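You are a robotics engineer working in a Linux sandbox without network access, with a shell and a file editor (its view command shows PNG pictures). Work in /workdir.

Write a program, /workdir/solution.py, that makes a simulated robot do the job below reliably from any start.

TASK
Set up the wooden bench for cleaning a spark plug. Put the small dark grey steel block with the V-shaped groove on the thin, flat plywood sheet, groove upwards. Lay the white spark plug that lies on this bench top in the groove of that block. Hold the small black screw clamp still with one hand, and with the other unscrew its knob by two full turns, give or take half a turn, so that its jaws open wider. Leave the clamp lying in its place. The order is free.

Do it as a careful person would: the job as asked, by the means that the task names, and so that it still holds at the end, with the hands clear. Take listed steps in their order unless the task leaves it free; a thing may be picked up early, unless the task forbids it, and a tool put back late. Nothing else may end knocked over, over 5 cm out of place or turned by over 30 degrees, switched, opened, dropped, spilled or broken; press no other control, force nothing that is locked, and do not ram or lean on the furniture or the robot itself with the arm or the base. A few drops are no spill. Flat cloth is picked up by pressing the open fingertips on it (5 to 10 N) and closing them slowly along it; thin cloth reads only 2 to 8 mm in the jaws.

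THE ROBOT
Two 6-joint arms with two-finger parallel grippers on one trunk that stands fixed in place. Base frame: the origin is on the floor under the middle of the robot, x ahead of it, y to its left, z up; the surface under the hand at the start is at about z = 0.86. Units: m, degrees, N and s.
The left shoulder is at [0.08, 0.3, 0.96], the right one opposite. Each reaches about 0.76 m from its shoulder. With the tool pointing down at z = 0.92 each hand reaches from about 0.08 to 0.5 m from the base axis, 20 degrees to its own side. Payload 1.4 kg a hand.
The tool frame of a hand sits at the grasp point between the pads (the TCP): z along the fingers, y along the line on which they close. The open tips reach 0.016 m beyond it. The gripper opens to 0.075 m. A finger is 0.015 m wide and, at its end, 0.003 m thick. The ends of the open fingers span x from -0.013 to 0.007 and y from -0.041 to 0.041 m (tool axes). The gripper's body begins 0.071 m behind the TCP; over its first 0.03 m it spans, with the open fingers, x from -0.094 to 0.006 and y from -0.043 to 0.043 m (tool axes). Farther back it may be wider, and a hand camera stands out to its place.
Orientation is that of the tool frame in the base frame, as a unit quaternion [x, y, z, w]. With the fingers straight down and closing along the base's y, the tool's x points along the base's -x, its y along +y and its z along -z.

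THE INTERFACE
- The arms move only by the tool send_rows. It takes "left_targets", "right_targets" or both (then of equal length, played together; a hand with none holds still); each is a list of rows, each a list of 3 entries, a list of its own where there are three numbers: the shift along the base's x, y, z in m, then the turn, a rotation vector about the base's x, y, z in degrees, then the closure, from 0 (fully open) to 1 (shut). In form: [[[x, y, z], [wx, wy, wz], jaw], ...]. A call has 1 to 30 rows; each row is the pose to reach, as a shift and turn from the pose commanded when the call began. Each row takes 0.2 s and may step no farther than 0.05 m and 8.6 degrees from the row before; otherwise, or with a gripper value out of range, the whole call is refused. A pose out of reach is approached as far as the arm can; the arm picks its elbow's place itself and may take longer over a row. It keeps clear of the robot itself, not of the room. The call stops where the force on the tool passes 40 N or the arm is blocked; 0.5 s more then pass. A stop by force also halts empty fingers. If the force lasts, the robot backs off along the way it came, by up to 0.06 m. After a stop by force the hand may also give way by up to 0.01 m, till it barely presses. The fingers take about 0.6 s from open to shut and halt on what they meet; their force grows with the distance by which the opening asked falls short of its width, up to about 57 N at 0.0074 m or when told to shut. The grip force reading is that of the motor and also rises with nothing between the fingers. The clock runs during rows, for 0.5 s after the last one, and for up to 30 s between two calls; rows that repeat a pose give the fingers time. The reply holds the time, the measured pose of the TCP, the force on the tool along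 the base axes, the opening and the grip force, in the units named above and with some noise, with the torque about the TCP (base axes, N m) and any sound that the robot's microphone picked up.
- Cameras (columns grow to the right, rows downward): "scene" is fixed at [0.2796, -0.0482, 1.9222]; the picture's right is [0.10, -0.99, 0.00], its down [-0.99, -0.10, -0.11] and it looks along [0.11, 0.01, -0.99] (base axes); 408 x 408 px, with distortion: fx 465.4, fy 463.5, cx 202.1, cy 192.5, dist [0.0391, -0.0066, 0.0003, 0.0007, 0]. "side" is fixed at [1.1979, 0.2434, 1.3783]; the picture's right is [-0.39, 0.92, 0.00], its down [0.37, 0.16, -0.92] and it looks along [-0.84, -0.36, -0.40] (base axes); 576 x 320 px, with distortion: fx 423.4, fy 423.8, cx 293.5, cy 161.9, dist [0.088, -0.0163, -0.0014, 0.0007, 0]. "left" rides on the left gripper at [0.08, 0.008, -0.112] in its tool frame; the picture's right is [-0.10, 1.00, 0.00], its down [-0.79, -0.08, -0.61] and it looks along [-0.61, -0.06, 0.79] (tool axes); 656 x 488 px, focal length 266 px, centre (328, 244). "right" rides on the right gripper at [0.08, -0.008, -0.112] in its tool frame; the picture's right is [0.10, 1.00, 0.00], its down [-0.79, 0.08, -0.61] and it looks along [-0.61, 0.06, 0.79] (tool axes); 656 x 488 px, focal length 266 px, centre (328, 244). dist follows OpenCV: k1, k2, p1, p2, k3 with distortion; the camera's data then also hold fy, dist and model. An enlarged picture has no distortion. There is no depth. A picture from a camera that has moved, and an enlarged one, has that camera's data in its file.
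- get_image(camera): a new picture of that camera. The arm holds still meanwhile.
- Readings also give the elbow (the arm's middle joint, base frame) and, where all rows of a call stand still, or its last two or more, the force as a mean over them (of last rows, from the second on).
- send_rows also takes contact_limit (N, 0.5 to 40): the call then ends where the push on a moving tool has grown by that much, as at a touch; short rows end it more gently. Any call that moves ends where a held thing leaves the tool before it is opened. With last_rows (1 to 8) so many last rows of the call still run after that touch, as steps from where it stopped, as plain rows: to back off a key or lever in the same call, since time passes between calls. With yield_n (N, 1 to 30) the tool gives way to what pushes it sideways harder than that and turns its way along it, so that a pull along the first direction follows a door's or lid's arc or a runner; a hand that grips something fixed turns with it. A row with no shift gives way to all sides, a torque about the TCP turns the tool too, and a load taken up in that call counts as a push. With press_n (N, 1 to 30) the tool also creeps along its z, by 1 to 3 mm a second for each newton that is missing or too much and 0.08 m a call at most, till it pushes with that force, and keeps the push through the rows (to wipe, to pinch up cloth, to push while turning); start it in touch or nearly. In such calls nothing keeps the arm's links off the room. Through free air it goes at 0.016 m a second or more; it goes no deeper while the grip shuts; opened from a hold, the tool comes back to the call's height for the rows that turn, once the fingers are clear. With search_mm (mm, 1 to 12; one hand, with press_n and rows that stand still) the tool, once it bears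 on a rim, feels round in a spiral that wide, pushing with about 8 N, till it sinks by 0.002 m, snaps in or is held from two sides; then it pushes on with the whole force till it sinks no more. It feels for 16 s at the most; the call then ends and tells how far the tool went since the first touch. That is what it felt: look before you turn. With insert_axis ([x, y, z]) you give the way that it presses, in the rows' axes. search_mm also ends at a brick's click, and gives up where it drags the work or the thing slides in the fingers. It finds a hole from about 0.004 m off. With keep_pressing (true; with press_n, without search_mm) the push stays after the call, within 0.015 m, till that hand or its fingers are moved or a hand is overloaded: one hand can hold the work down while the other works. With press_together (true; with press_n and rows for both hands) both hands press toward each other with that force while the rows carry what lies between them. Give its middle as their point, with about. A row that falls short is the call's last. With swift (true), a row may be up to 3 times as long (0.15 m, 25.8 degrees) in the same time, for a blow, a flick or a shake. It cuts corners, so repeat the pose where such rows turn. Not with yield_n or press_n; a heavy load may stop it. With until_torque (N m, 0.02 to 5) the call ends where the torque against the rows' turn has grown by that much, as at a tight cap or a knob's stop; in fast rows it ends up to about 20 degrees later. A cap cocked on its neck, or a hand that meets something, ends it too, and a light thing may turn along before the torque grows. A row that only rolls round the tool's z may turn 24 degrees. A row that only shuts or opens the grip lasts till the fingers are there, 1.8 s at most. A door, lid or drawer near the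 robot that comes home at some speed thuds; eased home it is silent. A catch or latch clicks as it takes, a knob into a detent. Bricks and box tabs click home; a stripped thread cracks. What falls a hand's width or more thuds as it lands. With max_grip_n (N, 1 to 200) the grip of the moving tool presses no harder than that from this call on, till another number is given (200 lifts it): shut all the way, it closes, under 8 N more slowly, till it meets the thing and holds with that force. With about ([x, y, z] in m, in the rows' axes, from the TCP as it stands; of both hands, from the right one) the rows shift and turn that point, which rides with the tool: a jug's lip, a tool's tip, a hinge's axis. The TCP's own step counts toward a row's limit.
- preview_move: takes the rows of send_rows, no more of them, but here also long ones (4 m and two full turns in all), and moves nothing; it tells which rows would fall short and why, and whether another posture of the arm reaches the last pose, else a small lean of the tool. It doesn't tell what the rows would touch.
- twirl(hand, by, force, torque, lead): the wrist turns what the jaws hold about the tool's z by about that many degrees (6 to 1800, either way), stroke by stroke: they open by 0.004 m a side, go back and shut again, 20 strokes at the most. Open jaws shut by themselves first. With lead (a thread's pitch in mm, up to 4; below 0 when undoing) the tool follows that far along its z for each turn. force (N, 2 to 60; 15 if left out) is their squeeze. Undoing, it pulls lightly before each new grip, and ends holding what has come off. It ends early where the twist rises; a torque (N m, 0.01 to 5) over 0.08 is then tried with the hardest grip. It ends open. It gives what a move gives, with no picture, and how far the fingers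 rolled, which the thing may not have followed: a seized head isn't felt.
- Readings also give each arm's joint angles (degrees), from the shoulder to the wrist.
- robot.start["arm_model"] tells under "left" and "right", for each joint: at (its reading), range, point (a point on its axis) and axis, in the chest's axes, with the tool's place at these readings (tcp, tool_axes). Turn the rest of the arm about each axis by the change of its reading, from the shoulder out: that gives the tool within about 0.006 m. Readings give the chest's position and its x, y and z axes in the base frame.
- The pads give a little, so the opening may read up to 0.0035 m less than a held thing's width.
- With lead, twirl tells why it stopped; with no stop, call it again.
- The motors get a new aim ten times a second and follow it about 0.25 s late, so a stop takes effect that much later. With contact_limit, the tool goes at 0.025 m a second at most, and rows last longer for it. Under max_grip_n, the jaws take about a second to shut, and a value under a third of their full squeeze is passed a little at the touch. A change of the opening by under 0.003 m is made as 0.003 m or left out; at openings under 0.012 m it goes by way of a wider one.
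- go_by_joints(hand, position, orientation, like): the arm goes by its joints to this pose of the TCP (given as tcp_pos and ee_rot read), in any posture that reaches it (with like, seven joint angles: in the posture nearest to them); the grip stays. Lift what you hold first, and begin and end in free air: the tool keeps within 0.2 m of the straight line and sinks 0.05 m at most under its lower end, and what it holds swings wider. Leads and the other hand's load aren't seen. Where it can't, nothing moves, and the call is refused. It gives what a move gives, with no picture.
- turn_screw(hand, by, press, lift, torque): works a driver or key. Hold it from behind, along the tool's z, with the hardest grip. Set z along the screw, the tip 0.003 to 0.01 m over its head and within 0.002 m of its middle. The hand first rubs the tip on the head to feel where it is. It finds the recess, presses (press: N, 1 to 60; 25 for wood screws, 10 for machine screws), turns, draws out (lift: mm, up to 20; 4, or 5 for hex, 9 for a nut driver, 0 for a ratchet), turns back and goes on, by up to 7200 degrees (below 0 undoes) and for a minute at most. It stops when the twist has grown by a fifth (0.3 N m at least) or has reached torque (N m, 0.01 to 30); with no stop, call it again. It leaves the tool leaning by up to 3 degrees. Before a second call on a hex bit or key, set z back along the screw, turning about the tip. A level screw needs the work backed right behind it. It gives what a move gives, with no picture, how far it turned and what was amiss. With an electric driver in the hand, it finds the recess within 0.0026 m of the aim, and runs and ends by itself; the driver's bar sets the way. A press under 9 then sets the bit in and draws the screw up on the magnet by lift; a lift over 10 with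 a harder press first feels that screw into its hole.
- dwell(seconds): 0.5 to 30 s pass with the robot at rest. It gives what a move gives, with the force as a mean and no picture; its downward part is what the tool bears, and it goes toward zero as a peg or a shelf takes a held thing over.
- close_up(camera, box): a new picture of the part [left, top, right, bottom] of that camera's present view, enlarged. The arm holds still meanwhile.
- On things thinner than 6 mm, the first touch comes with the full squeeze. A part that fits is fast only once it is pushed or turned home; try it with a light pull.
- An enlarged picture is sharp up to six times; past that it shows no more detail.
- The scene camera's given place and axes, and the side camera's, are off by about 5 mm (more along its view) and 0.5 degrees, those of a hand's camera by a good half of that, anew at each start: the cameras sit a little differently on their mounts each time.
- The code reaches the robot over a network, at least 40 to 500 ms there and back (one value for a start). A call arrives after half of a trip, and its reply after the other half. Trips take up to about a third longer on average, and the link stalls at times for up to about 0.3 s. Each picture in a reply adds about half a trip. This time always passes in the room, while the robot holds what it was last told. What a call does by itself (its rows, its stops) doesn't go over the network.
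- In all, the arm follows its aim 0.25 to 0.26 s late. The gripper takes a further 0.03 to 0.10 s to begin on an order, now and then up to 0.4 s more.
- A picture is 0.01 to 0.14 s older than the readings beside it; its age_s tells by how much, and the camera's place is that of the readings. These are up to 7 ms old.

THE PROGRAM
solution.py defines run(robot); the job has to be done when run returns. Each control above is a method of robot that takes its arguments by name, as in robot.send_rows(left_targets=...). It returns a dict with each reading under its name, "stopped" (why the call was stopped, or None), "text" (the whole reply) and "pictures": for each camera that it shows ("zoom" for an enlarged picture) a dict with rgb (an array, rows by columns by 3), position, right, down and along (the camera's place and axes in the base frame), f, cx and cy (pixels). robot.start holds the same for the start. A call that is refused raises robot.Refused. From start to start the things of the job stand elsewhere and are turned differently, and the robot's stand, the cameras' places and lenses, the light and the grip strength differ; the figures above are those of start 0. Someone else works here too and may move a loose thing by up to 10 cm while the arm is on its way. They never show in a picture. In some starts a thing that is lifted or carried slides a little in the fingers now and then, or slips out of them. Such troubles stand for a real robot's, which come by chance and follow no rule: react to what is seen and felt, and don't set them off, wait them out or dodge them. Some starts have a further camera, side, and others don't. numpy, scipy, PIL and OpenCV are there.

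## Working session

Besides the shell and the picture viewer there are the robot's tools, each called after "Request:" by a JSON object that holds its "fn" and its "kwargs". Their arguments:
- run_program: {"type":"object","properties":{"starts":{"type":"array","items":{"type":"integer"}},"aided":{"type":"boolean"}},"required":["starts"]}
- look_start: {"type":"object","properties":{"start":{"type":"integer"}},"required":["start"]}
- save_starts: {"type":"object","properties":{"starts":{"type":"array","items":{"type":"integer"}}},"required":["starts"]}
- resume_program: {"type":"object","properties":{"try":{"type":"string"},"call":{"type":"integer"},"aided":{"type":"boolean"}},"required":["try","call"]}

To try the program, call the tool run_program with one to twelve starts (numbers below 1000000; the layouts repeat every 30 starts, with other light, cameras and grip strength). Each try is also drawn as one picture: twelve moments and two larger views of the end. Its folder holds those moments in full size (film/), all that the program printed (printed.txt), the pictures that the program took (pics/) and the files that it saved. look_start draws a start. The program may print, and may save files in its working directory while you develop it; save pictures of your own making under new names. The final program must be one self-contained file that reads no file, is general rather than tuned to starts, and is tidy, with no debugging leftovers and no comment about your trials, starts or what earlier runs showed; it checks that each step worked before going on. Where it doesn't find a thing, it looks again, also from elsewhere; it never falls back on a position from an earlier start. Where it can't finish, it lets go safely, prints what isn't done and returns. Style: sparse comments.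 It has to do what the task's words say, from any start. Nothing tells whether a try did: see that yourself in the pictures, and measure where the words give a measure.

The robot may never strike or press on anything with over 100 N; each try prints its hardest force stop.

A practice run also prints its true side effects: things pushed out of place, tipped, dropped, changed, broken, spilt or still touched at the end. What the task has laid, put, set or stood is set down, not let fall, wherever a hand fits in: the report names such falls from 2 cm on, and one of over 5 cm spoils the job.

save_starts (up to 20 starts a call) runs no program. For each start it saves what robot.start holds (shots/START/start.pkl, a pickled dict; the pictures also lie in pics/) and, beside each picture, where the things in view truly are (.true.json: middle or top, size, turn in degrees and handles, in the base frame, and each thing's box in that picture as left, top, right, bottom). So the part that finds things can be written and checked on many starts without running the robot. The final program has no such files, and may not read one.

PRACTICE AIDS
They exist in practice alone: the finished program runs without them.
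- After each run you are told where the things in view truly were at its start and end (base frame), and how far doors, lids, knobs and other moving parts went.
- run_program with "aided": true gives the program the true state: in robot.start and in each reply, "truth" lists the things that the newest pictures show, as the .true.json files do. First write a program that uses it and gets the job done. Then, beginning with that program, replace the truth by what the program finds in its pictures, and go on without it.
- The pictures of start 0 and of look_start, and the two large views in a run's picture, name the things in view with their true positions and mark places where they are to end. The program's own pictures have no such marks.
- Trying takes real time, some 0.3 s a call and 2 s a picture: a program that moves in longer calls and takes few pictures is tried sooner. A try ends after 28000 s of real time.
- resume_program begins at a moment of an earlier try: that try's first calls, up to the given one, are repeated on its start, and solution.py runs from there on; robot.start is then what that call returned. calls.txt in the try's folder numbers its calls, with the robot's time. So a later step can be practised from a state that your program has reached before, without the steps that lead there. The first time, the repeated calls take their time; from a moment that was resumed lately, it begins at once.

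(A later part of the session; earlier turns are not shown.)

```bash
cd /workdir; python sheet.py v/a.png 3 400 runs/020_start52/fit028.jpg runs/020_start52/fit030.jpg runs/020_start61/fit028.jpg runs/020_start62/fit028.jpg runs/020_start62/fit030.jpg runs/020_start65/fit029.jpg; cat sheet.py; ls runs/020_start52/pics | tail -30 | tr '\n' ' '
```

```text
import sys,cv2,numpy as np
def sheet(ims,out,cols=3,h=420):
    ims=[cv2.resize(i,(int(i.shape[1]*h/i.shape[0]),h),interpolation=cv2.INTER_AREA if i.shape[0]>h else cv2.INTER_CUBIC) for i in ims]
    rows=[np.hstack(ims[i:i+cols]) for i in range(0,len(ims),cols)]
    W=max(r.shape[1] for r in rows)
    cv2.imwrite(out,np.vstack([np.pad(r,((0,0),(0,W-r.shape[1]),(0,0))) for r in rows])[...,::-1])
if __name__=='__main__':
    sheet([cv2.imread(f)[...,::-1] for f in sys.argv[4:]],sys.argv[1],int(sys.argv[2]),int(sys.argv[3]))
237_zoom.json 237_zoom.png 246_zoom.json 246_zoom.png 247_zoom.json 247_zoom.png 248_zoom.json 248_zoom.png 249_zoom.json 249_zoom.png 253_zoom.json 253_zoom.png 264_zoom.json 264_zoom.png 265_zoom.json 265_zoom.png 266_zoom.json 266_zoom.png 267_zoom.json 267_zoom.png 268_zoom.json 268_zoom.png 269_zoom.json 269_zoom.png 270_zoom.json 270_zoom.png 271_zoom.json 271_zoom.png 272_zoom.json 272_zoom.png 
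```

View /workdir/v/a.png

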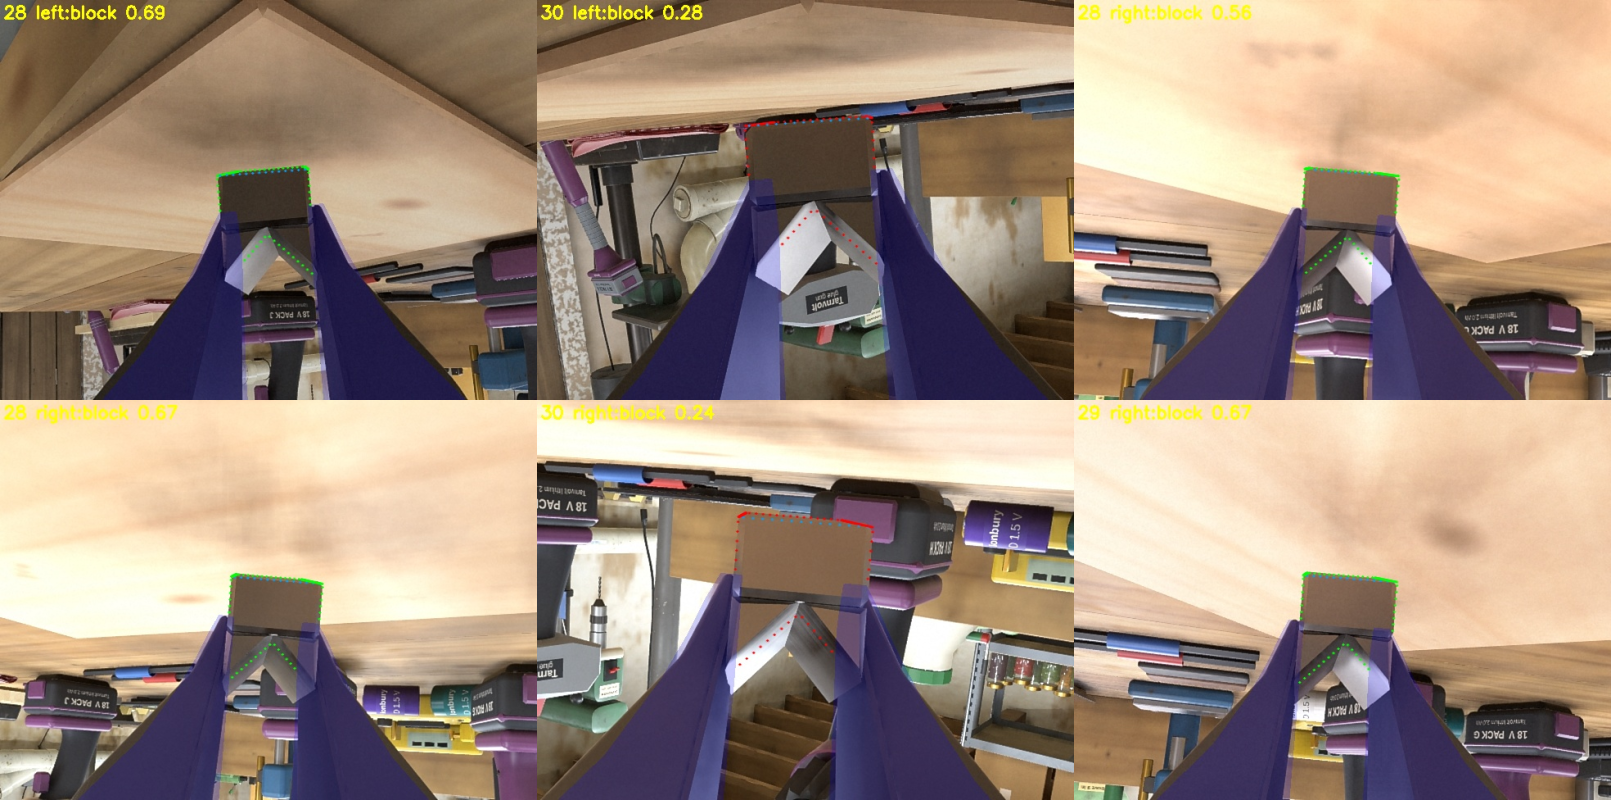

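```bash
cd /workdir; grep -h "HELD =" src_017/l_carry.py src_019/l_carry.py; for f in $(grep -l "SET DOWN plug.*\(14.73\|12.07\|8.87\| 7.05\| 6.86\)" runs/0*/log.txt); do echo == $f; grep -B9 "SET DOWN plug.*\(14.73\|12.07\|8.87\| 7.05\| 6.86\)" $f | grep "plug" | cut -c1-170; done
```

```text
HELD = spread((3, 0.4, 3), (2, 6, 1))
HELD = spread((3, 0.4, 3), (2, 6, 1))
== runs/018_start33/log.txt
[274 t633] PLAN plug left cost 2.2 w0.018 pick (440.6,320.4,878.8 h167.7 t135.1) drop (514.1,-115.8,904.3 h128.2 t135.1) goal (518.6,-121.7,894.4 h127.9 t0.3) final True
[276 t636] fit#78 left:plug score 0.58 [0.58] [1.] step [-0.1  0.1 -0.3] [ 0.2  0.4 -0. ] at (447.5,318.8,869.0 h168.2 t0.3) 0.2s
[278 t638] fit#79 left:plug score 0.60 [0.6] [1.] step [-2.  -0.2 -0.5] [ 0.1  0.1 -0. ] at (446.8,317.0,868.6 h168.1 t0.4) 0.1s
[284 t653] fit#80 left:plug score 0.66 [0.66] [0.66] step [ 0.2 -1.5 -0.4] [ 9.3 -0.5 -0.4] at (517.0,-122.7,912.3 h128.5 t9.4) 0.2s
[286 t653] fit#82 scene:plug score 0.47 [0.64] [0.29] step [ 0.8 -3.4  1.1] [-0.3  0.6  1.6] at (516.0,-119.3,914.2 h126.9 t8.9) 0.1s
[287 t653] fit#83 side:plug score 0.36 [0.41] [0.53] step [-12.6  -9.9   4.1] [ 0.4 -0.5 -0.5] at (519.1,-132.5,922.7 h127.5 t9.4) 0.2s
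[287 t653] SET DOWN plug (518.5,-122.1,894.4 h127.7 t0.3) in hand [ 0.8  -0.02 -2.46] [1.11 8.87 0.36] width 0.02
== runs/019_start47/log.txt
[197 t468] PLAN plug left cost 3.3 w0.018 pick (519.9,135.0,878.8 h169.1 t135.1) drop (496.0,-105.9,904.6 h167.0 t135.0) goal (503.3,-107.6,894.7 h167.0 t0.1) final True
[199 t471] fit#44 left:plug score 0.56 [0.56] [1.] step [-0.   0.9 -0.1] [-0.   0.1 -0. ] at (527.2,133.5,869.7 h169.2 t0.1) 0.1s
[201 t474] fit#45 left:plug score 0.54 [0.54] [1.] step [ 0.  -0.6 -0.5] [0.  0.1 0. ] at (526.6,133.8,868.4 h169.2 t0.1) 0.1s
[209 t492] fit#46 left:plug score 0.60 [0.62] [0.76] step [-0.4 -1.2 -0.4] [12.  -3.6 -1.8] at (504.7,-105.4,916.2 h164.4 t12.8) 0.2s
[211 t492] fit#48 scene:plug score 0.00 [0.] [0.] step [0. 0. 0.] [0. 0. 0.] at (504.2,-106.3,916.8 h164.5 t12.4) 0.1s
[212 t492] fit#49 side:plug score 0.41 [0.41] [0.53] step [-3.5 -1.2  2.5] [-0.   0.2  1. ] at (505.8,-110.5,917.0 h163.9 t11.6) 0.3s
[212 t492] SET DOWN plug (503.4,-107.5,894.6 h167.0 t0.2) in hand [ 0.8  -0.07  0.21] [ 2.74 12.07  0.73] width 0.02
== runs/019_start49/log.txt
[199 t478] PLAN plug left cost 2.5 w0.018 pick (514.8,278.1,878.8 h106.0 t135.0) drop (455.1,-130.3,904.5 h125.4 t135.0) goal (459.4,-136.4,894.6 h125.4 t0.0) final True
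[201 t484] fit#42 left:plug score 0.56 [0.56] [1.] step [-1.7  1.9  0.4] [ 0.   0.2 -0.3] at (515.2,269.9,870.7 h106.2 t0.3) 0.1s
[203 t486] fit#43 left:plug score 0.54 [0.54] [1.] step [0.2 0.9 0.1] [ 0. -0. -0.] at (516.9,270.7,869.9 h106.1 t0.1) 0.1s
[211 t504] fit#44 left:plug score 0.63 [0.63] [0.64] step [-0.2 -1.7 -0. ] [ 7.2 -1.9 -0.8] at (456.8,-134.7,914.3 h123.6 t7.8) 0.2s
[213 t504] fit#46 scene:plug score 0.00 [0.] [0.] step [0. 0. 0.] [0. 0. 0.] at (456.9,-133.4,910.9 h123.8 t8.0) 0.1s
[214 t504] fit#47 side:plug score 0.39 [0.39] [0.67] step [-8.8 -1.9 -2.8] [ 0.3 -0.8  1.5] at (465.3,-136.8,913.6 h124.1 t6.2) 0.3s
[214 t504] SET DOWN plug (459.4,-136.5,894.7 h125.2 t0.0) in hand [ 0.67 -0.03 -0.17] [1.31 6.86 0.48] width 0.02
== runs/019_start54/log.txt
[191 t433] PLAN plug left cost 2.2 w0.018 pick (535.3,218.9,878.9 h-169.3 t135.1) drop (508.3,-141.4,904.5 h147.0 t135.0) goal (514.5,-145.4,894.6 h147.0 t0.0) final True
[193 t436] fit#35 left:plug score 0.56 [0.56] [1.] step [-1.1  0.4  0.4] [-0.   0.1 -0.1] at (543.1,219.1,869.2 h-169.1 t0.1) 0.1s
[195 t439] fit#36 left:plug score 0.53 [0.53] [1.] step [ 1.4 -0.3 -0.2] [-0.   0.1 -0. ] at (542.2,221.4,868.8 h-169.1 t0.1) 0.1s
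[204 t458] fit#37 left:plug score 0.57 [0.59] [0.77] step [-0.4 -2.3 -0.7] [14.4 -1.9 -1.1] at (514.4,-144.3,913.1 h146.2 t14.5) 0.2s
[206 t458] fit#39 scene:plug score 0.00 [0.] [0.] step [0. 0. 0.] [0. 0. 0.] at (514.7,-143.0,911.7 h146.2 t14.4) 0.1s
[207 t458] fit#40 side:plug score 0.35 [0.35] [0.71] step [-8.9  8.2 -1.9] [-0.2 -0.4 -0.5] at (523.8,-147.6,904.9 h146.8 t14.6) 0.3s
[207 t458] SET DOWN plug (514.5,-145.6,894.6 h146.9 t0.1) in hand [ 3.04 -0.17  0.46] [ 0.75 14.73  0.25] width 0.02
== runs/020_start62/log.txt
[193 t498] PLAN plug left cost 2.0 w0.018 pick (602.6,268.2,878.9 h-155.7 t135.1) drop (549.1,-89.8,904.4 h144.9 t134.9) goal (555.2,-94.0,894.5 h144.8 t0.1) final True a
[195 t502] fit#37 left:plug score 0.59 [0.59] [1.] step [-1.8  0.7  0.7] [ 0.   0.1 -0.1] at (610.8,269.8,869.5 h-155.6 t0.1) 0.2s
[197 t505] fit#38 left:plug score 0.55 [0.55] [1.] step [ 2.  -0.1 -0.6] [-0.   0.1 -0. ] at (608.5,272.7,869.1 h-155.5 t0.1) 0.2s
[206 t527] fit#39 left:plug score 0.45 [0.45] [0.67] step [-0.1 -0.9 -0.7] [ 7.4 -1.2 -0.6] at (555.5,-92.9,917.3 h144.3 t7.1) 0.4s
[208 t527] fit#41 scene:plug score 0.00 [0.] [0.] step [0. 0. 0.] [0. 0. 0.] at (555.4,-91.2,915.7 h144.2 t7.0) 0.2s
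[209 t527] fit#42 side:plug score 0.33 [0.33] [0.64] step [-7.7  7.  -0.6] [ 0.1 -0.4  1.3] at (563.7,-90.9,909.3 h144.2 t5.6) 0.4s
[209 t527] SET DOWN plug (555.1,-94.3,894.5 h144.8 t0.1) in hand [0.28 0.04 0.74] [0.52 7.05 0.22] width 0.0198
```

```bash
cd /workdir; python sheet.py v/a.png 3 380 runs/019_start54/fit037.jpg runs/019_start54/fit040.jpg runs/019_start47/fit046.jpg runs/019_start47/fit049.jpg runs/018_start33/fit080.jpg runs/018_start33/fit083.jpg
```

```text
(no output)
```

View /workdir/v/a.png

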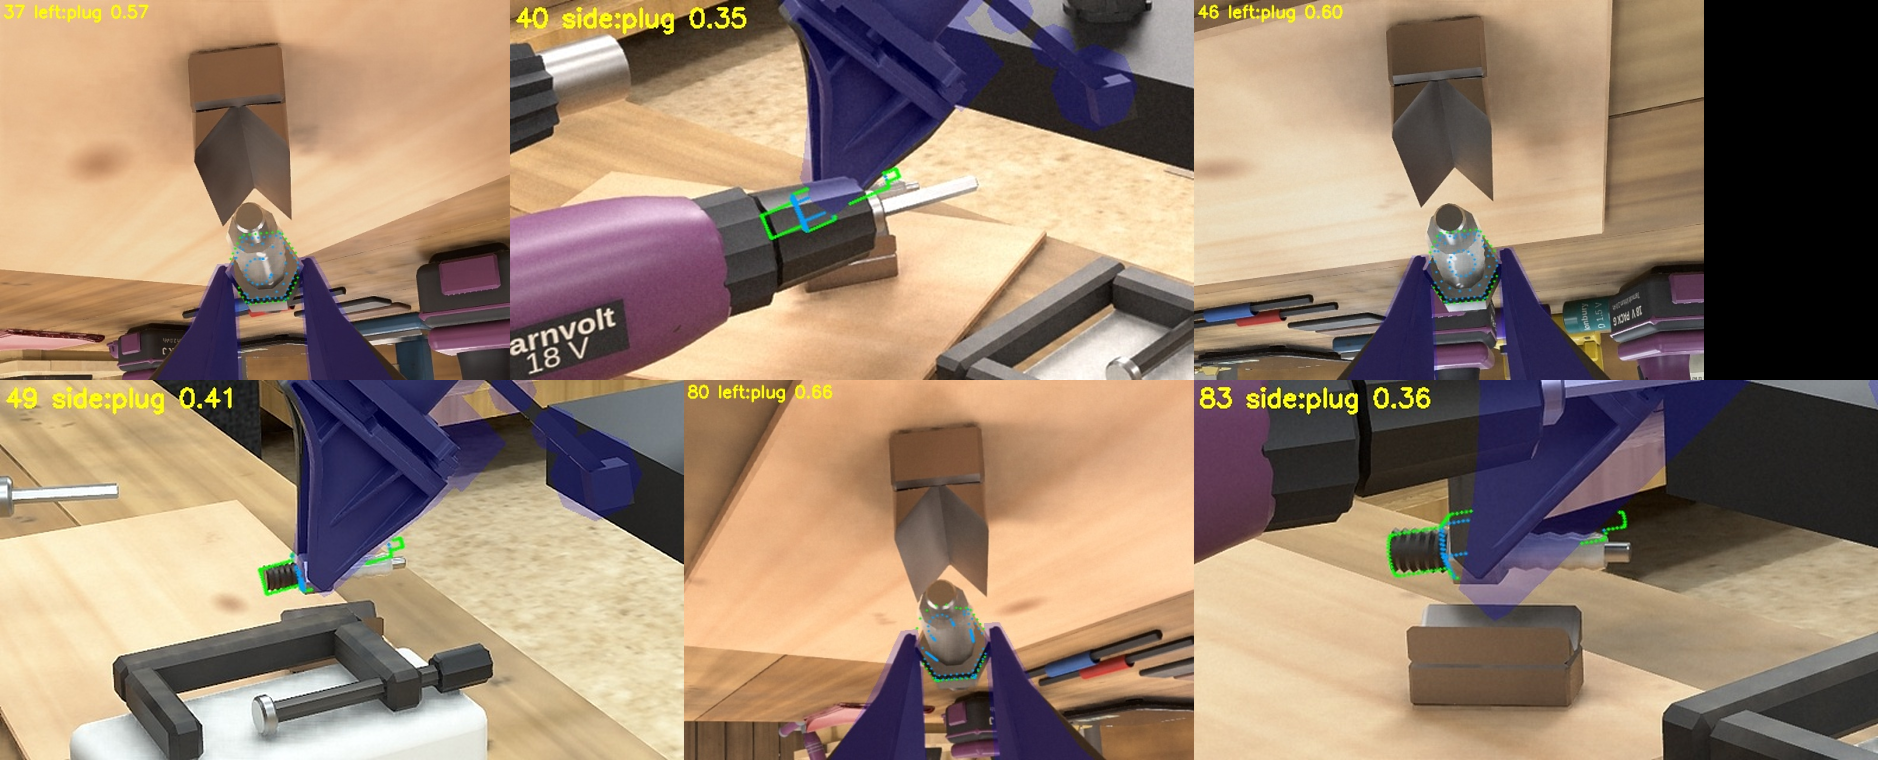

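```bash
cd /workdir; for s in 51 57; do echo == $s; awk '/PLAN plug/{c++} c>=2' runs/020_start$s/log.txt | head -24 | cut -c1-190; done; cat t17.py; python t17.py 019; python t17.py 020
```

```text
== 51
[180 t414] PLAN plug left cost 1.1 w0.018 pick (455.0,112.0,879.8 h107.3 t150.0) drop (447.6,-106.8,905.4 h123.1 t150.1) goal (450.4,-111.2,894.5 h-56.9 t0.1) final True askew 0
[182 t418] fit#35 left:plug score 0.58 [0.58] [1.] step [ 0.2 -0.6 -0.3] [ 0.2 -0.2  0.1] at (456.6,107.5,868.6 h-73.0 t0.2) 0.2s
[184 t421] fit#36 left:plug score 0.56 [0.56] [1.] step [-1.   0.8  0.3] [ 0.2 -0.3 -0. ] at (455.7,106.2,869.5 h-73.1 t0.3) 0.3s
[185 t423] settle left 0 calls, before [-0.23  0.13 -0.66] left [-0.23  0.13 -0.66] [0.14 0.27 0.17] sag [ 0.03 -0.    0.09 -0.06  0.03  0.06]
[186 t425] jaws left 0 (30,) -> 20.0 grip 29.2 F [1.5, 0.2, 1.7] tool (455.2,111.3,878.2 h106.8 t149.9)
[189 t432] fit#37 left:plug score 0.66 [0.66] [0.69] step [ 0.   0.1 -1.3] [ 1.  -0.4 -0.2] at (449.2,-110.6,917.1 h-57.6 t1.1) 0.3s
[190 t432] fit#38 left:block score 0.62 [0.62] [0.79] step [-1.  2.  1.] [-0.3 -0.   0.1] at (452.9,-117.4,867.4 h123.0 t0.2) 0.1s
[191 t432] fit#39 scene:plug score 0.00 [0.] [0.] step [0. 0. 0.] [0. 0. 0.] at (449.3,-109.1,915.7 h-57.5 t1.3) 0.1s
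[192 t432] fit#40 side:plug score 0.27 [0.27] [0.68] step [ 7.2  4.6 -1.5] [-0.1  0.3 -0.2] at (453.5,-102.5,911.9 h-57.7 t1.4) 0.4s
[192 t432] SET DOWN plug (450.3,-111.5,894.5 h-57.0 t0.1) in hand [ 0.43  0.06 -2.82] [0.39 1.25 0.06] width 0.02
[195 t439] settle left 2 calls, before [0.45 0.01 1.21] left [0.   0.36 1.01] [ 0.03  0.19 -0.2 ] sag [ 0.1  -0.05 -0.36 -0.14  0.16  0.25]
[196 t439] fit#41 left:block score 0.64 [0.64] [0.65] step [0.6 1.2 1.4] [-0.3 -0.   0. ] at (454.3,-116.9,866.6 h123.0 t0.3) 0.2s
[199 t444] settle left 3 calls, before [1.19 0.21 1.51] left [-0.28  0.16  0.57] [-0.02  0.11 -0.04] sag [ 0.1  -0.05 -0.36 -0.14  0.16  0.25]
[201 t448] settle left 1 calls, before [-0.89  0.77 -6.4 ] left [-1.85  1.59 -4.79] [ 0.58  0.49 -0.  ] sag [ 0.1  -0.05 -0.36 -0.14  0.16  0.25]
[203 t450] jaws left 36 () -> 35.9 grip 0.0 F [0.2, -0.4, 0.7] tool (450.4,-111.5,913.7 h123.2 t147.6)
[207 t461] fit#42 scene:sheet score 0.78 [0.78] [1.] step [-0.   0.  -0.1] [-0.   0.1 -0. ] at (501.1,-182.0,860.1 h83.0 t0.1) 0.5s
[208 t461] fit#43 scene:block score 0.46 [0.46] [0.88] step [-0.  -0.2  0.1] [ 0.1  0.  -0. ] at (453.2,-115.8,865.9 h123.0 t0.1) 0.3s
[209 t461] fit#44 scene:plug score 0.34 [0.34] [0.99] step [ 4.6 -3.2  1.1] [ 0.  -0.7 -2.1] at (449.6,-117.2,894.5 h-54.8 t0.0) 0.4s
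[211 t468] fit#45 right:plug score 0.20 [0.22] [1.] step [ -5.   -8.6 -18.5] [-0.3  7.4 -3. ] at (435.2,-126.2,893.6 h-49.0 t0.1) 0.3s
[213 t474]   cand plug 0.06(361.5,91.0,869.0 h90.0 t0.0) 0.20(535.0,49.5,869.0 h-90.0 t0.0) 0.18(535.0,-13.5,869.0 h90.0 t0.0)
[214 t474]   cand plug 0.18(384.0,391.0,869.0 h-97.5 t0.0) 0.11(363.0,370.0,869.0 h90.0 t0.0) 0.11(550.0,259.5,869.0 h90.0 t0.0)
[215 t474]   cand plug 0.28(457.5,-125.0,869.0 h-52.5 t0.0) 0.13(352.5,-390.0,869.0 h97.5 t0.0) 0.10(361.5,-361.5,869.0 h-82.5 t0.0)
[216 t474] fit#46 scene:plug score 0.36 [0.36] [0.99] step [-0.4  9.8 -3.3] [-0.   0.8  2.3] at (450.2,-117.7,894.4 h-54.9 t0.0) 0.4s
[217 t474] fit#47 scene:plug score 0.33 [0.33] [1.] step [ 20.9 -15.2   5.3] [-0.   1.6  4.5] at (396.8,-116.8,869.0 h85.3 t0.0) 0.3s
== 57
[208 t477] PLAN plug left cost 2.2 w0.018 pick (429.7,339.9,878.9 h-110.0 t135.0) drop (470.1,-180.6,904.5 h129.6 t135.1) goal (474.8,-186.3,894.6 h-50.5 t0.2) final True askew 0
[210 t482] fit#47 left:plug score 0.59 [0.59] [1.] step [ 0.6  0.8 -0.8] [ 0.3 -0.1  0.1] at (431.5,346.5,869.9 h69.9 t0.3) 0.2s
[212 t484] fit#48 left:plug score 0.60 [0.6] [1.] step [ 0.3  0.7 -0.4] [0.2 0.1 0. ] at (431.9,346.8,869.7 h70.1 t0.2) 0.2s
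[213 t487] settle left 0 calls, before [-0.19 -0.07 -0.77] left [-0.19 -0.07 -0.77] [-0.48  0.16 -0.19] sag [-0.14 -0.03  0.07 -0.14 -0.35 -0.29]
[214 t489] jaws left 0 (30,) -> 19.8 grip 27.4 F [0.4, -0.6, 1.8] tool (429.8,340.1,877.4 h-110.5 t135.1)
[218 t501] fit#49 left:plug score 0.76 [0.76] [0.7] step [-0.7 -2.3 -5. ] [ 5.3 -1.3 -0.6] at (472.4,-180.3,914.5 h-51.0 t5.5) 0.4s
[219 t501] fit#50 left:block score 0.63 [0.63] [1.] step [-0.8  1.9 -0. ] [ 0.3 -0.2 -0.2] at (477.4,-190.9,867.9 h129.4 t0.5) 0.1s
[220 t501] fit#51 scene:plug score 0.00 [0.] [0.] step [0. 0. 0.] [0. 0. 0.] at (472.9,-179.9,912.7 h-50.9 t5.3) 0.3s
[221 t501] fit#52 side:plug score 0.46 [0.51] [0.75] step [-16.7   1.5  -1.3] [ 1.  -1.1  4.2] at (488.1,-186.9,911.8 h-51.4 t0.9) 0.4s
[223 t505] fit#53 left:plug score 0.67 [0.67] [0.59] step [-0.   0.2 -0.6] [ 0.2 -0.  -0.2] at (474.0,-186.0,907.4 h-52.1 t1.8) 0.1s
[224 t505] fit#54 left:block score 0.60 [0.6] [0.86] step [0.6 1.9 0.1] [ 0.   0.1 -0.1] at (479.1,-191.0,868.0 h129.3 t0.3) 0.1s
[225 t505] fit#55 scene:plug score 0.00 [0.] [0.] step [0. 0. 0.] [0. 0. 0.] at (473.3,-186.1,905.5 h-52.2 t1.7) 0.2s
[226 t505] fit#56 side:plug score 0.56 [0.56] [0.64] step [ 0.4  0.3 -2. ] [ 0.1 -0.2  0.4] at (474.0,-184.3,906.0 h-52.1 t1.2) 0.3s
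[228 t508] fit#57 left:plug score 0.67 [0.67] [0.59] step [ 0.   0.2 -0.3] [ 0.  -0.  -0.2] at (476.5,-187.4,917.8 h-51.9 t0.9) 0.1s
[229 t508] fit#58 left:block score 0.61 [0.62] [1.] step [ 2.1 -0.  -0.1] [ 0.2  0.  -0. ] at (480.1,-189.2,866.3 h129.3 t0.3) 0.0s
[230 t508] fit#59 scene:plug score 0.00 [0.] [0.] step [0. 0. 0.] [0. 0. 0.] at (474.9,-188.6,917.5 h-52.0 t1.0) 0.2s
[231 t508] fit#60 side:plug score 0.62 [0.62] [0.63] step [-0.3 -0.1 -0.2] [-0.  -0.1  0.4] at (475.2,-188.6,917.7 h-52.0 t1.0) 0.0s
[231 t508] SET DOWN plug (475.7,-186.6,894.7 h-50.7 t0.2) in hand [ 2.64 -0.13 -3.01] [1.17 2.17 0.4 ] width 0.0198
[232 t510] settle left 0 calls, before [ 0.1  -0.57 -0.15] left [ 0.1  -0.57 -0.15] [-0.13  0.13 -0.11] sag [ 0.05 -0.26 -0.6  -0.1   0.   -0.01]
[233 t510] fit#61 left:block score 0.61 [0.61] [0.86] step [ 1.4  0.5 -0. ] [ 0.   0.1 -0.1] at (479.9,-189.7,866.7 h129.5 t0.3) 0.1s
[234 t512] settle left 1 calls, before [ 0.5   0.48 -0.69] left [ 0.17 -0.25 -0.53] [-0.    0.08 -0.04] sag [ 0.05 -0.26 -0.6  -0.1   0.   -0.01]
[235 t514] settle left 0 calls, before [-0.64  1.47 -1.28] left [-0.64  1.47 -1.28] [ 0.25  0.36 -0.01] sag [ 0.05 -0.26 -0.6  -0.1   0.   -0.01]
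[236 t515] jaws left 36 () -> 35.9 grip 0.0 F [3.7, -5.3, 0.2] tool (474.3,-185.2,905.8 h129.4 t132.5)
[240 t527] fit#62 scene:sheet score 0.78 [0.78] [1.] step [-0.  -0.   0.2] [-0.1 -0.   0. ] at (499.9,-248.2,859.8 h90.0 t0.1) 0.4s
import sys,glob,re,numpy as np
for d in sorted(sum([glob.glob(f'runs/{a}*') for a in sys.argv[1:]],[])):
    L=open(d+'/log.txt').read().splitlines()
    def last(pat):
        l=[l for l in L if re.search(pat,l)]
        return l[-1] if l else None
    def pos(l):
        m=re.findall(r'\(([-\d.]+),([-\d.]+),([-\d.]+) h([-\d.]+) t([-\d.]+)\)',l);return np.array(m,float)
    if not last('SET DOWN plug'): continue
    b=pos(last(r'fit#\d+ \w+:block score 0.[4-9]'))[0];p=pos(last(r'fit#\d+ \w+:plug score 0.[4-9]'))[0]
    h=np.radians(p[3]);dd=p[:2]-b[:2]
    pl=pos(last('PLAN plug'))
    print(d,'hex along %.1f across %.1f dz %.1f askew %.1f'%(dd@[np.cos(h),np.sin(h)],dd@[-np.sin(h),np.cos(h)],p[2]-b[2],(p[3]-b[3]+90)%180-90),'drop h%.0f lean %.0f plug h%.0f t%.0f'%(pl[1][3],180-pl[1][4],pl[2][3],pl[2][4]),re.sub(r'.*in hand','',last('SET DOWN plug')))
runs/019_start44 hex along -0.8 across 1.3 dz 28.4 askew 6.8 drop h178 lean 30 plug h-2 t15  [ 1.64  0.1  -1.43] [0.15 0.15 0.01] width 0.019
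runs/019_start46 hex along -6.8 across -0.9 dz 28.2 askew 0.1 drop h-128 lean 15 plug h-128 t0  [ 2.6  -0.1  -0.89] [0.17 0.41 0.01] width 0.0199
runs/019_start47 hex along -9.0 across 1.1 dz 28.6 askew -0.3 drop h167 lean 45 plug h167 t0  [ 0.8  -0.07  0.21] [ 2.74 12.07  0.73] width 0.02
runs/019_start48 hex along -5.9 across -0.1 dz 28.2 askew -0.1 drop h-54 lean 15 plug h126 t15  [-2.21  0.03  3.9 ] [-0.67 -4.09 -0.1 ] width 0.0174
runs/019_start49 hex along -7.7 across -0.9 dz 28.7 askew 0.2 drop h125 lean 45 plug h125 t0  [ 0.67 -0.03 -0.17] [1.31 6.86 0.48] width 0.02
runs/019_start50 hex along 2.1 across -1.9 dz 28.4 askew 2.3 drop h172 lean 45 plug h-8 t0  [-1.07 -0.12 -2.58] [-0.52 -0.86  0.12] width 0.0201
runs/019_start52 hex along -4.2 across 0.2 dz 28.9 askew 0.4 drop h135 lean 45 plug h-45 t0  [-0.11  0.03 -0.06] [ 0.09 -0.63  0.14] width 0.0198
runs/019_start53 hex along -8.8 across 1.4 dz 28.1 askew -0.9 drop h-174 lean 30 plug h-173 t0  [ 0.82 -0.12 -3.64] [-0.44 -0.22  0.49] width 0.0198
runs/019_start54 hex along -7.1 across 1.1 dz 28.6 askew 0.3 drop h147 lean 45 plug h147 t0  [ 3.04 -0.17  0.46] [ 0.75 14.73  0.25] width 0.02
runs/019_start55 hex along -6.4 across 1.2 dz 28.8 askew 0.1 drop h178 lean 47 plug h164 t15  [1.28 0.07 0.47] [-0.08 -0.41 -0.07] width 0.0198
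runs/019_start57 hex along -3.4 across -0.7 dz 28.6 askew 1.5 drop h173 lean 15 plug h-7 t0  [-1.64  0.02 -1.86] [-0.37 -0.28  0.27] width 0.02
runs/020_start51 hex along -2.6 across 30.9 dz 9.9 askew -40.9 drop h109 lean 47 plug h123 t15  [ 0.43  0.06 -2.82] [0.39 1.25 0.06] width 0.02
runs/020_start52 hex along -2.0 across 0.1 dz 29.0 askew 1.2 drop h135 lean 45 plug h-45 t0  [-0.33  0.05 -0.9 ] [ 0.17 -0.49 -0.07] width 0.0198
runs/020_start53 hex along -13.8 across -1.1 dz 28.5 askew 0.5 drop h-175 lean 30 plug h-175 t0  [ 3.2  -0.09 -5.54] [-0.04  0.02  0.38] width 0.0198
runs/020_start57 hex along 9.6 across 5.7 dz 30.0 askew -22.3 drop h129 lean 30 plug h-51 t0  [ 2.64 -0.13 -3.01] [1.17 2.17 0.4 ] width 0.0198
runs/020_start58 hex along -11.7 across 0.9 dz 28.3 askew -0.1 drop h136 lean 45 plug h136 t0  [ 2.34 -0.07 -5.23] [-0.01  1.02 -0.19] width 0.0198
runs/020_start59 hex along -12.3 across -0.9 dz 28.4 askew 0.5 drop h170 lean 45 plug h170 t0  [-1.59 -0.06 -4.37] [-0.49 -1.19 -0.08] width 0.02
runs/020_start61 hex along -3.3 across -0.6 dz 28.0 askew 0.1 drop h-173 lean 30 plug h6 t15  [-0.56  0.02 -2.32] [ 0.36 -0.81  0.21] width 0.0192
runs/020_start62 hex along -7.0 across -0.8 dz 28.7 askew 0.6 drop h145 lean 45 plug h145 t0  [0.28 0.04 0.74] [0.52 7.05 0.22] width 0.0198
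runs/020_start63 hex along -5.4 across 1.2 dz 28.8 askew 5.0 drop h169 lean 45 plug h169 t0  [-0.36  0.01  0.86] [ 0.44 -0.28  0.03] width 0.0199
runs/020_start64 hex along -7.0 across 1.1 dz 28.6 askew -3.7 drop h149 lean 15 plug h149 t0  [ 0.37 -0.01 -0.98] [-0.09  0.23 -0.08] width 0.0198
runs/020_start65 hex along 4.0 across -2.7 dz 28.0 askew 11.2 drop h-173 lean 15 plug h7 t0  [ 1.78  0.09 -2.5 ] [-0.32  2.66  0.1 ] width 0.02
```

```bash
cd /workdir; grep -n "side:" runs/020_start51/log.txt | head -8 | cut -c1-150; grep -n "side:\|right:plug\|left:plug" runs/020_start57/log.txt | sed -n 8,16p | cut -c1-150; python sheet.py v/a.png 3 380 runs/020_start51/fit040.jpg runs/020_start51/fit041.jpg runs/020_start51/fit045.jpg runs/020_start57/fit060.jpg runs/020_start57/fit061.jpg runs/020_start57/fit064.jpg
```

```text
127:[192 t432] fit#40 side:plug score 0.27 [0.27] [0.68] step [ 7.2  4.6 -1.5] [-0.1  0.3 -0.2] at (453.5,-102.5,911.9 h-57.7 t1.4) 0.4s
149:[223 t474] fit#50 side:plug score 0.21 [0.3] [0.23] step [ 2.   0.5 -1. ] [0.  0.9 0.4] at (382.5,193.3,868.8 h-136.0 t0.1) 0.3s
150:[224 t474] fit#51 side:plug score 0.34 [0.34] [0.54] step [-1.6  2.2 -2.7] [-0.   1.   0.3] at (642.9,378.3,867.8 h-46.0 t0.0) 0.3s
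151:[225 t474] fit#52 side:plug score 0.30 [0.3] [0.57] step [-16.5   1.4   5.1] [-0.1  1.1  0.6] at (358.7,159.6,866.0 h-113.7 t0.2) 0.3s
199:[285 t610] fit#78 side:plug score 0.38 [0.4] [0.45] step [ 0.9  1.1 -1.5] [-0.1 -3.2 -1.1] at (391.9,221.0,868.4 h-19.1 t0.1) 0.2s
200:[286 t610] fit#79 side:plug score 0.23 [0.24] [0.58] step [-22.5  13.1 -18.4] [-0.2 -2.4 -0.6] at (648.2,378.5,862.5 h-57.5 t0.3) 0.3s
201:[287 t610] fit#80 side:plug score 0.34 [0.34] [0.54] step [-2.9  2.3 -3.8] [-0.   0.9  0.3] at (640.7,379.8,868.1 h-46.0 t0.0) 0.3s
202:[288 t610] fit#81 side:plug score 0.44 [0.45] [0.51] step [46.8 -7.5  4.7] [0.2 2.7 0.8] at (390.3,214.7,874.6 h177.2 t0.3) 0.3s
150:[226 t505] fit#56 side:plug score 0.56 [0.56] [0.64] step [ 0.4  0.3 -2. ] [ 0.1 -0.2  0.4] at (474.0,-184.3,906.0 h-52.1 t1.2) 0.3s
151:[228 t508] fit#57 left:plug score 0.67 [0.67] [0.59] step [ 0.   0.2 -0.3] [ 0.  -0.  -0.2] at (476.5,-187.4,917.8 h-51.9 t0.9) 0.1s
154:[231 t508] fit#60 side:plug score 0.62 [0.62] [0.63] step [-0.3 -0.1 -0.2] [-0.  -0.1  0.4] at (475.2,-188.6,917.7 h-52.0 t1.0) 0.0s
164:[244 t533] fit#65 right:plug score 0.35 [0.39] [1.] step [-13.9   3.3   8.1] [  1.  -18.1   7.4] at (488.7,-196.6,895.4 h-70.2 t0.1) 0.4s
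167:[249 t546] fit#67 right:plug score 0.37 [0.37] [1.] step [-2.2 -0.   0. ] [ 0.  -0.5  0.2] at (486.4,-196.7,894.8 h-70.7 t0.0) 0.2s
169:[251 t552] fit#68 right:plug score 0.18 [0.18] [0.98] step [-2.7 -0.3 -0.5] [ 0.1 -0.  -0.1] at (483.5,-196.8,894.8 h-70.6 t0.2) 0.2s
174:[258 t566] fit#72 right:plug score 0.43 [0.43] [1.] step [ 1.6 -0.3  0.5] [ 0.2 -2.8  1.2] at (485.8,-194.0,894.2 h-73.7 t0.1) 0.3s
177:[263 t580] fit#74 right:plug score 0.39 [0.39] [0.97] step [-2.5 -0.2 -0.8] [ 0.  -0.4  0.2] at (486.0,-196.9,894.9 h-74.4 t0.0) 0.2s
179:[265 t588] fit#75 right:plug score 0.17 [0.17] [1.] step [-0.1 -1.1 -0.6] [ 0.   0.1 -0.1] at (486.8,-196.6,894.8 h-74.2 t0.0) 0.3s
```

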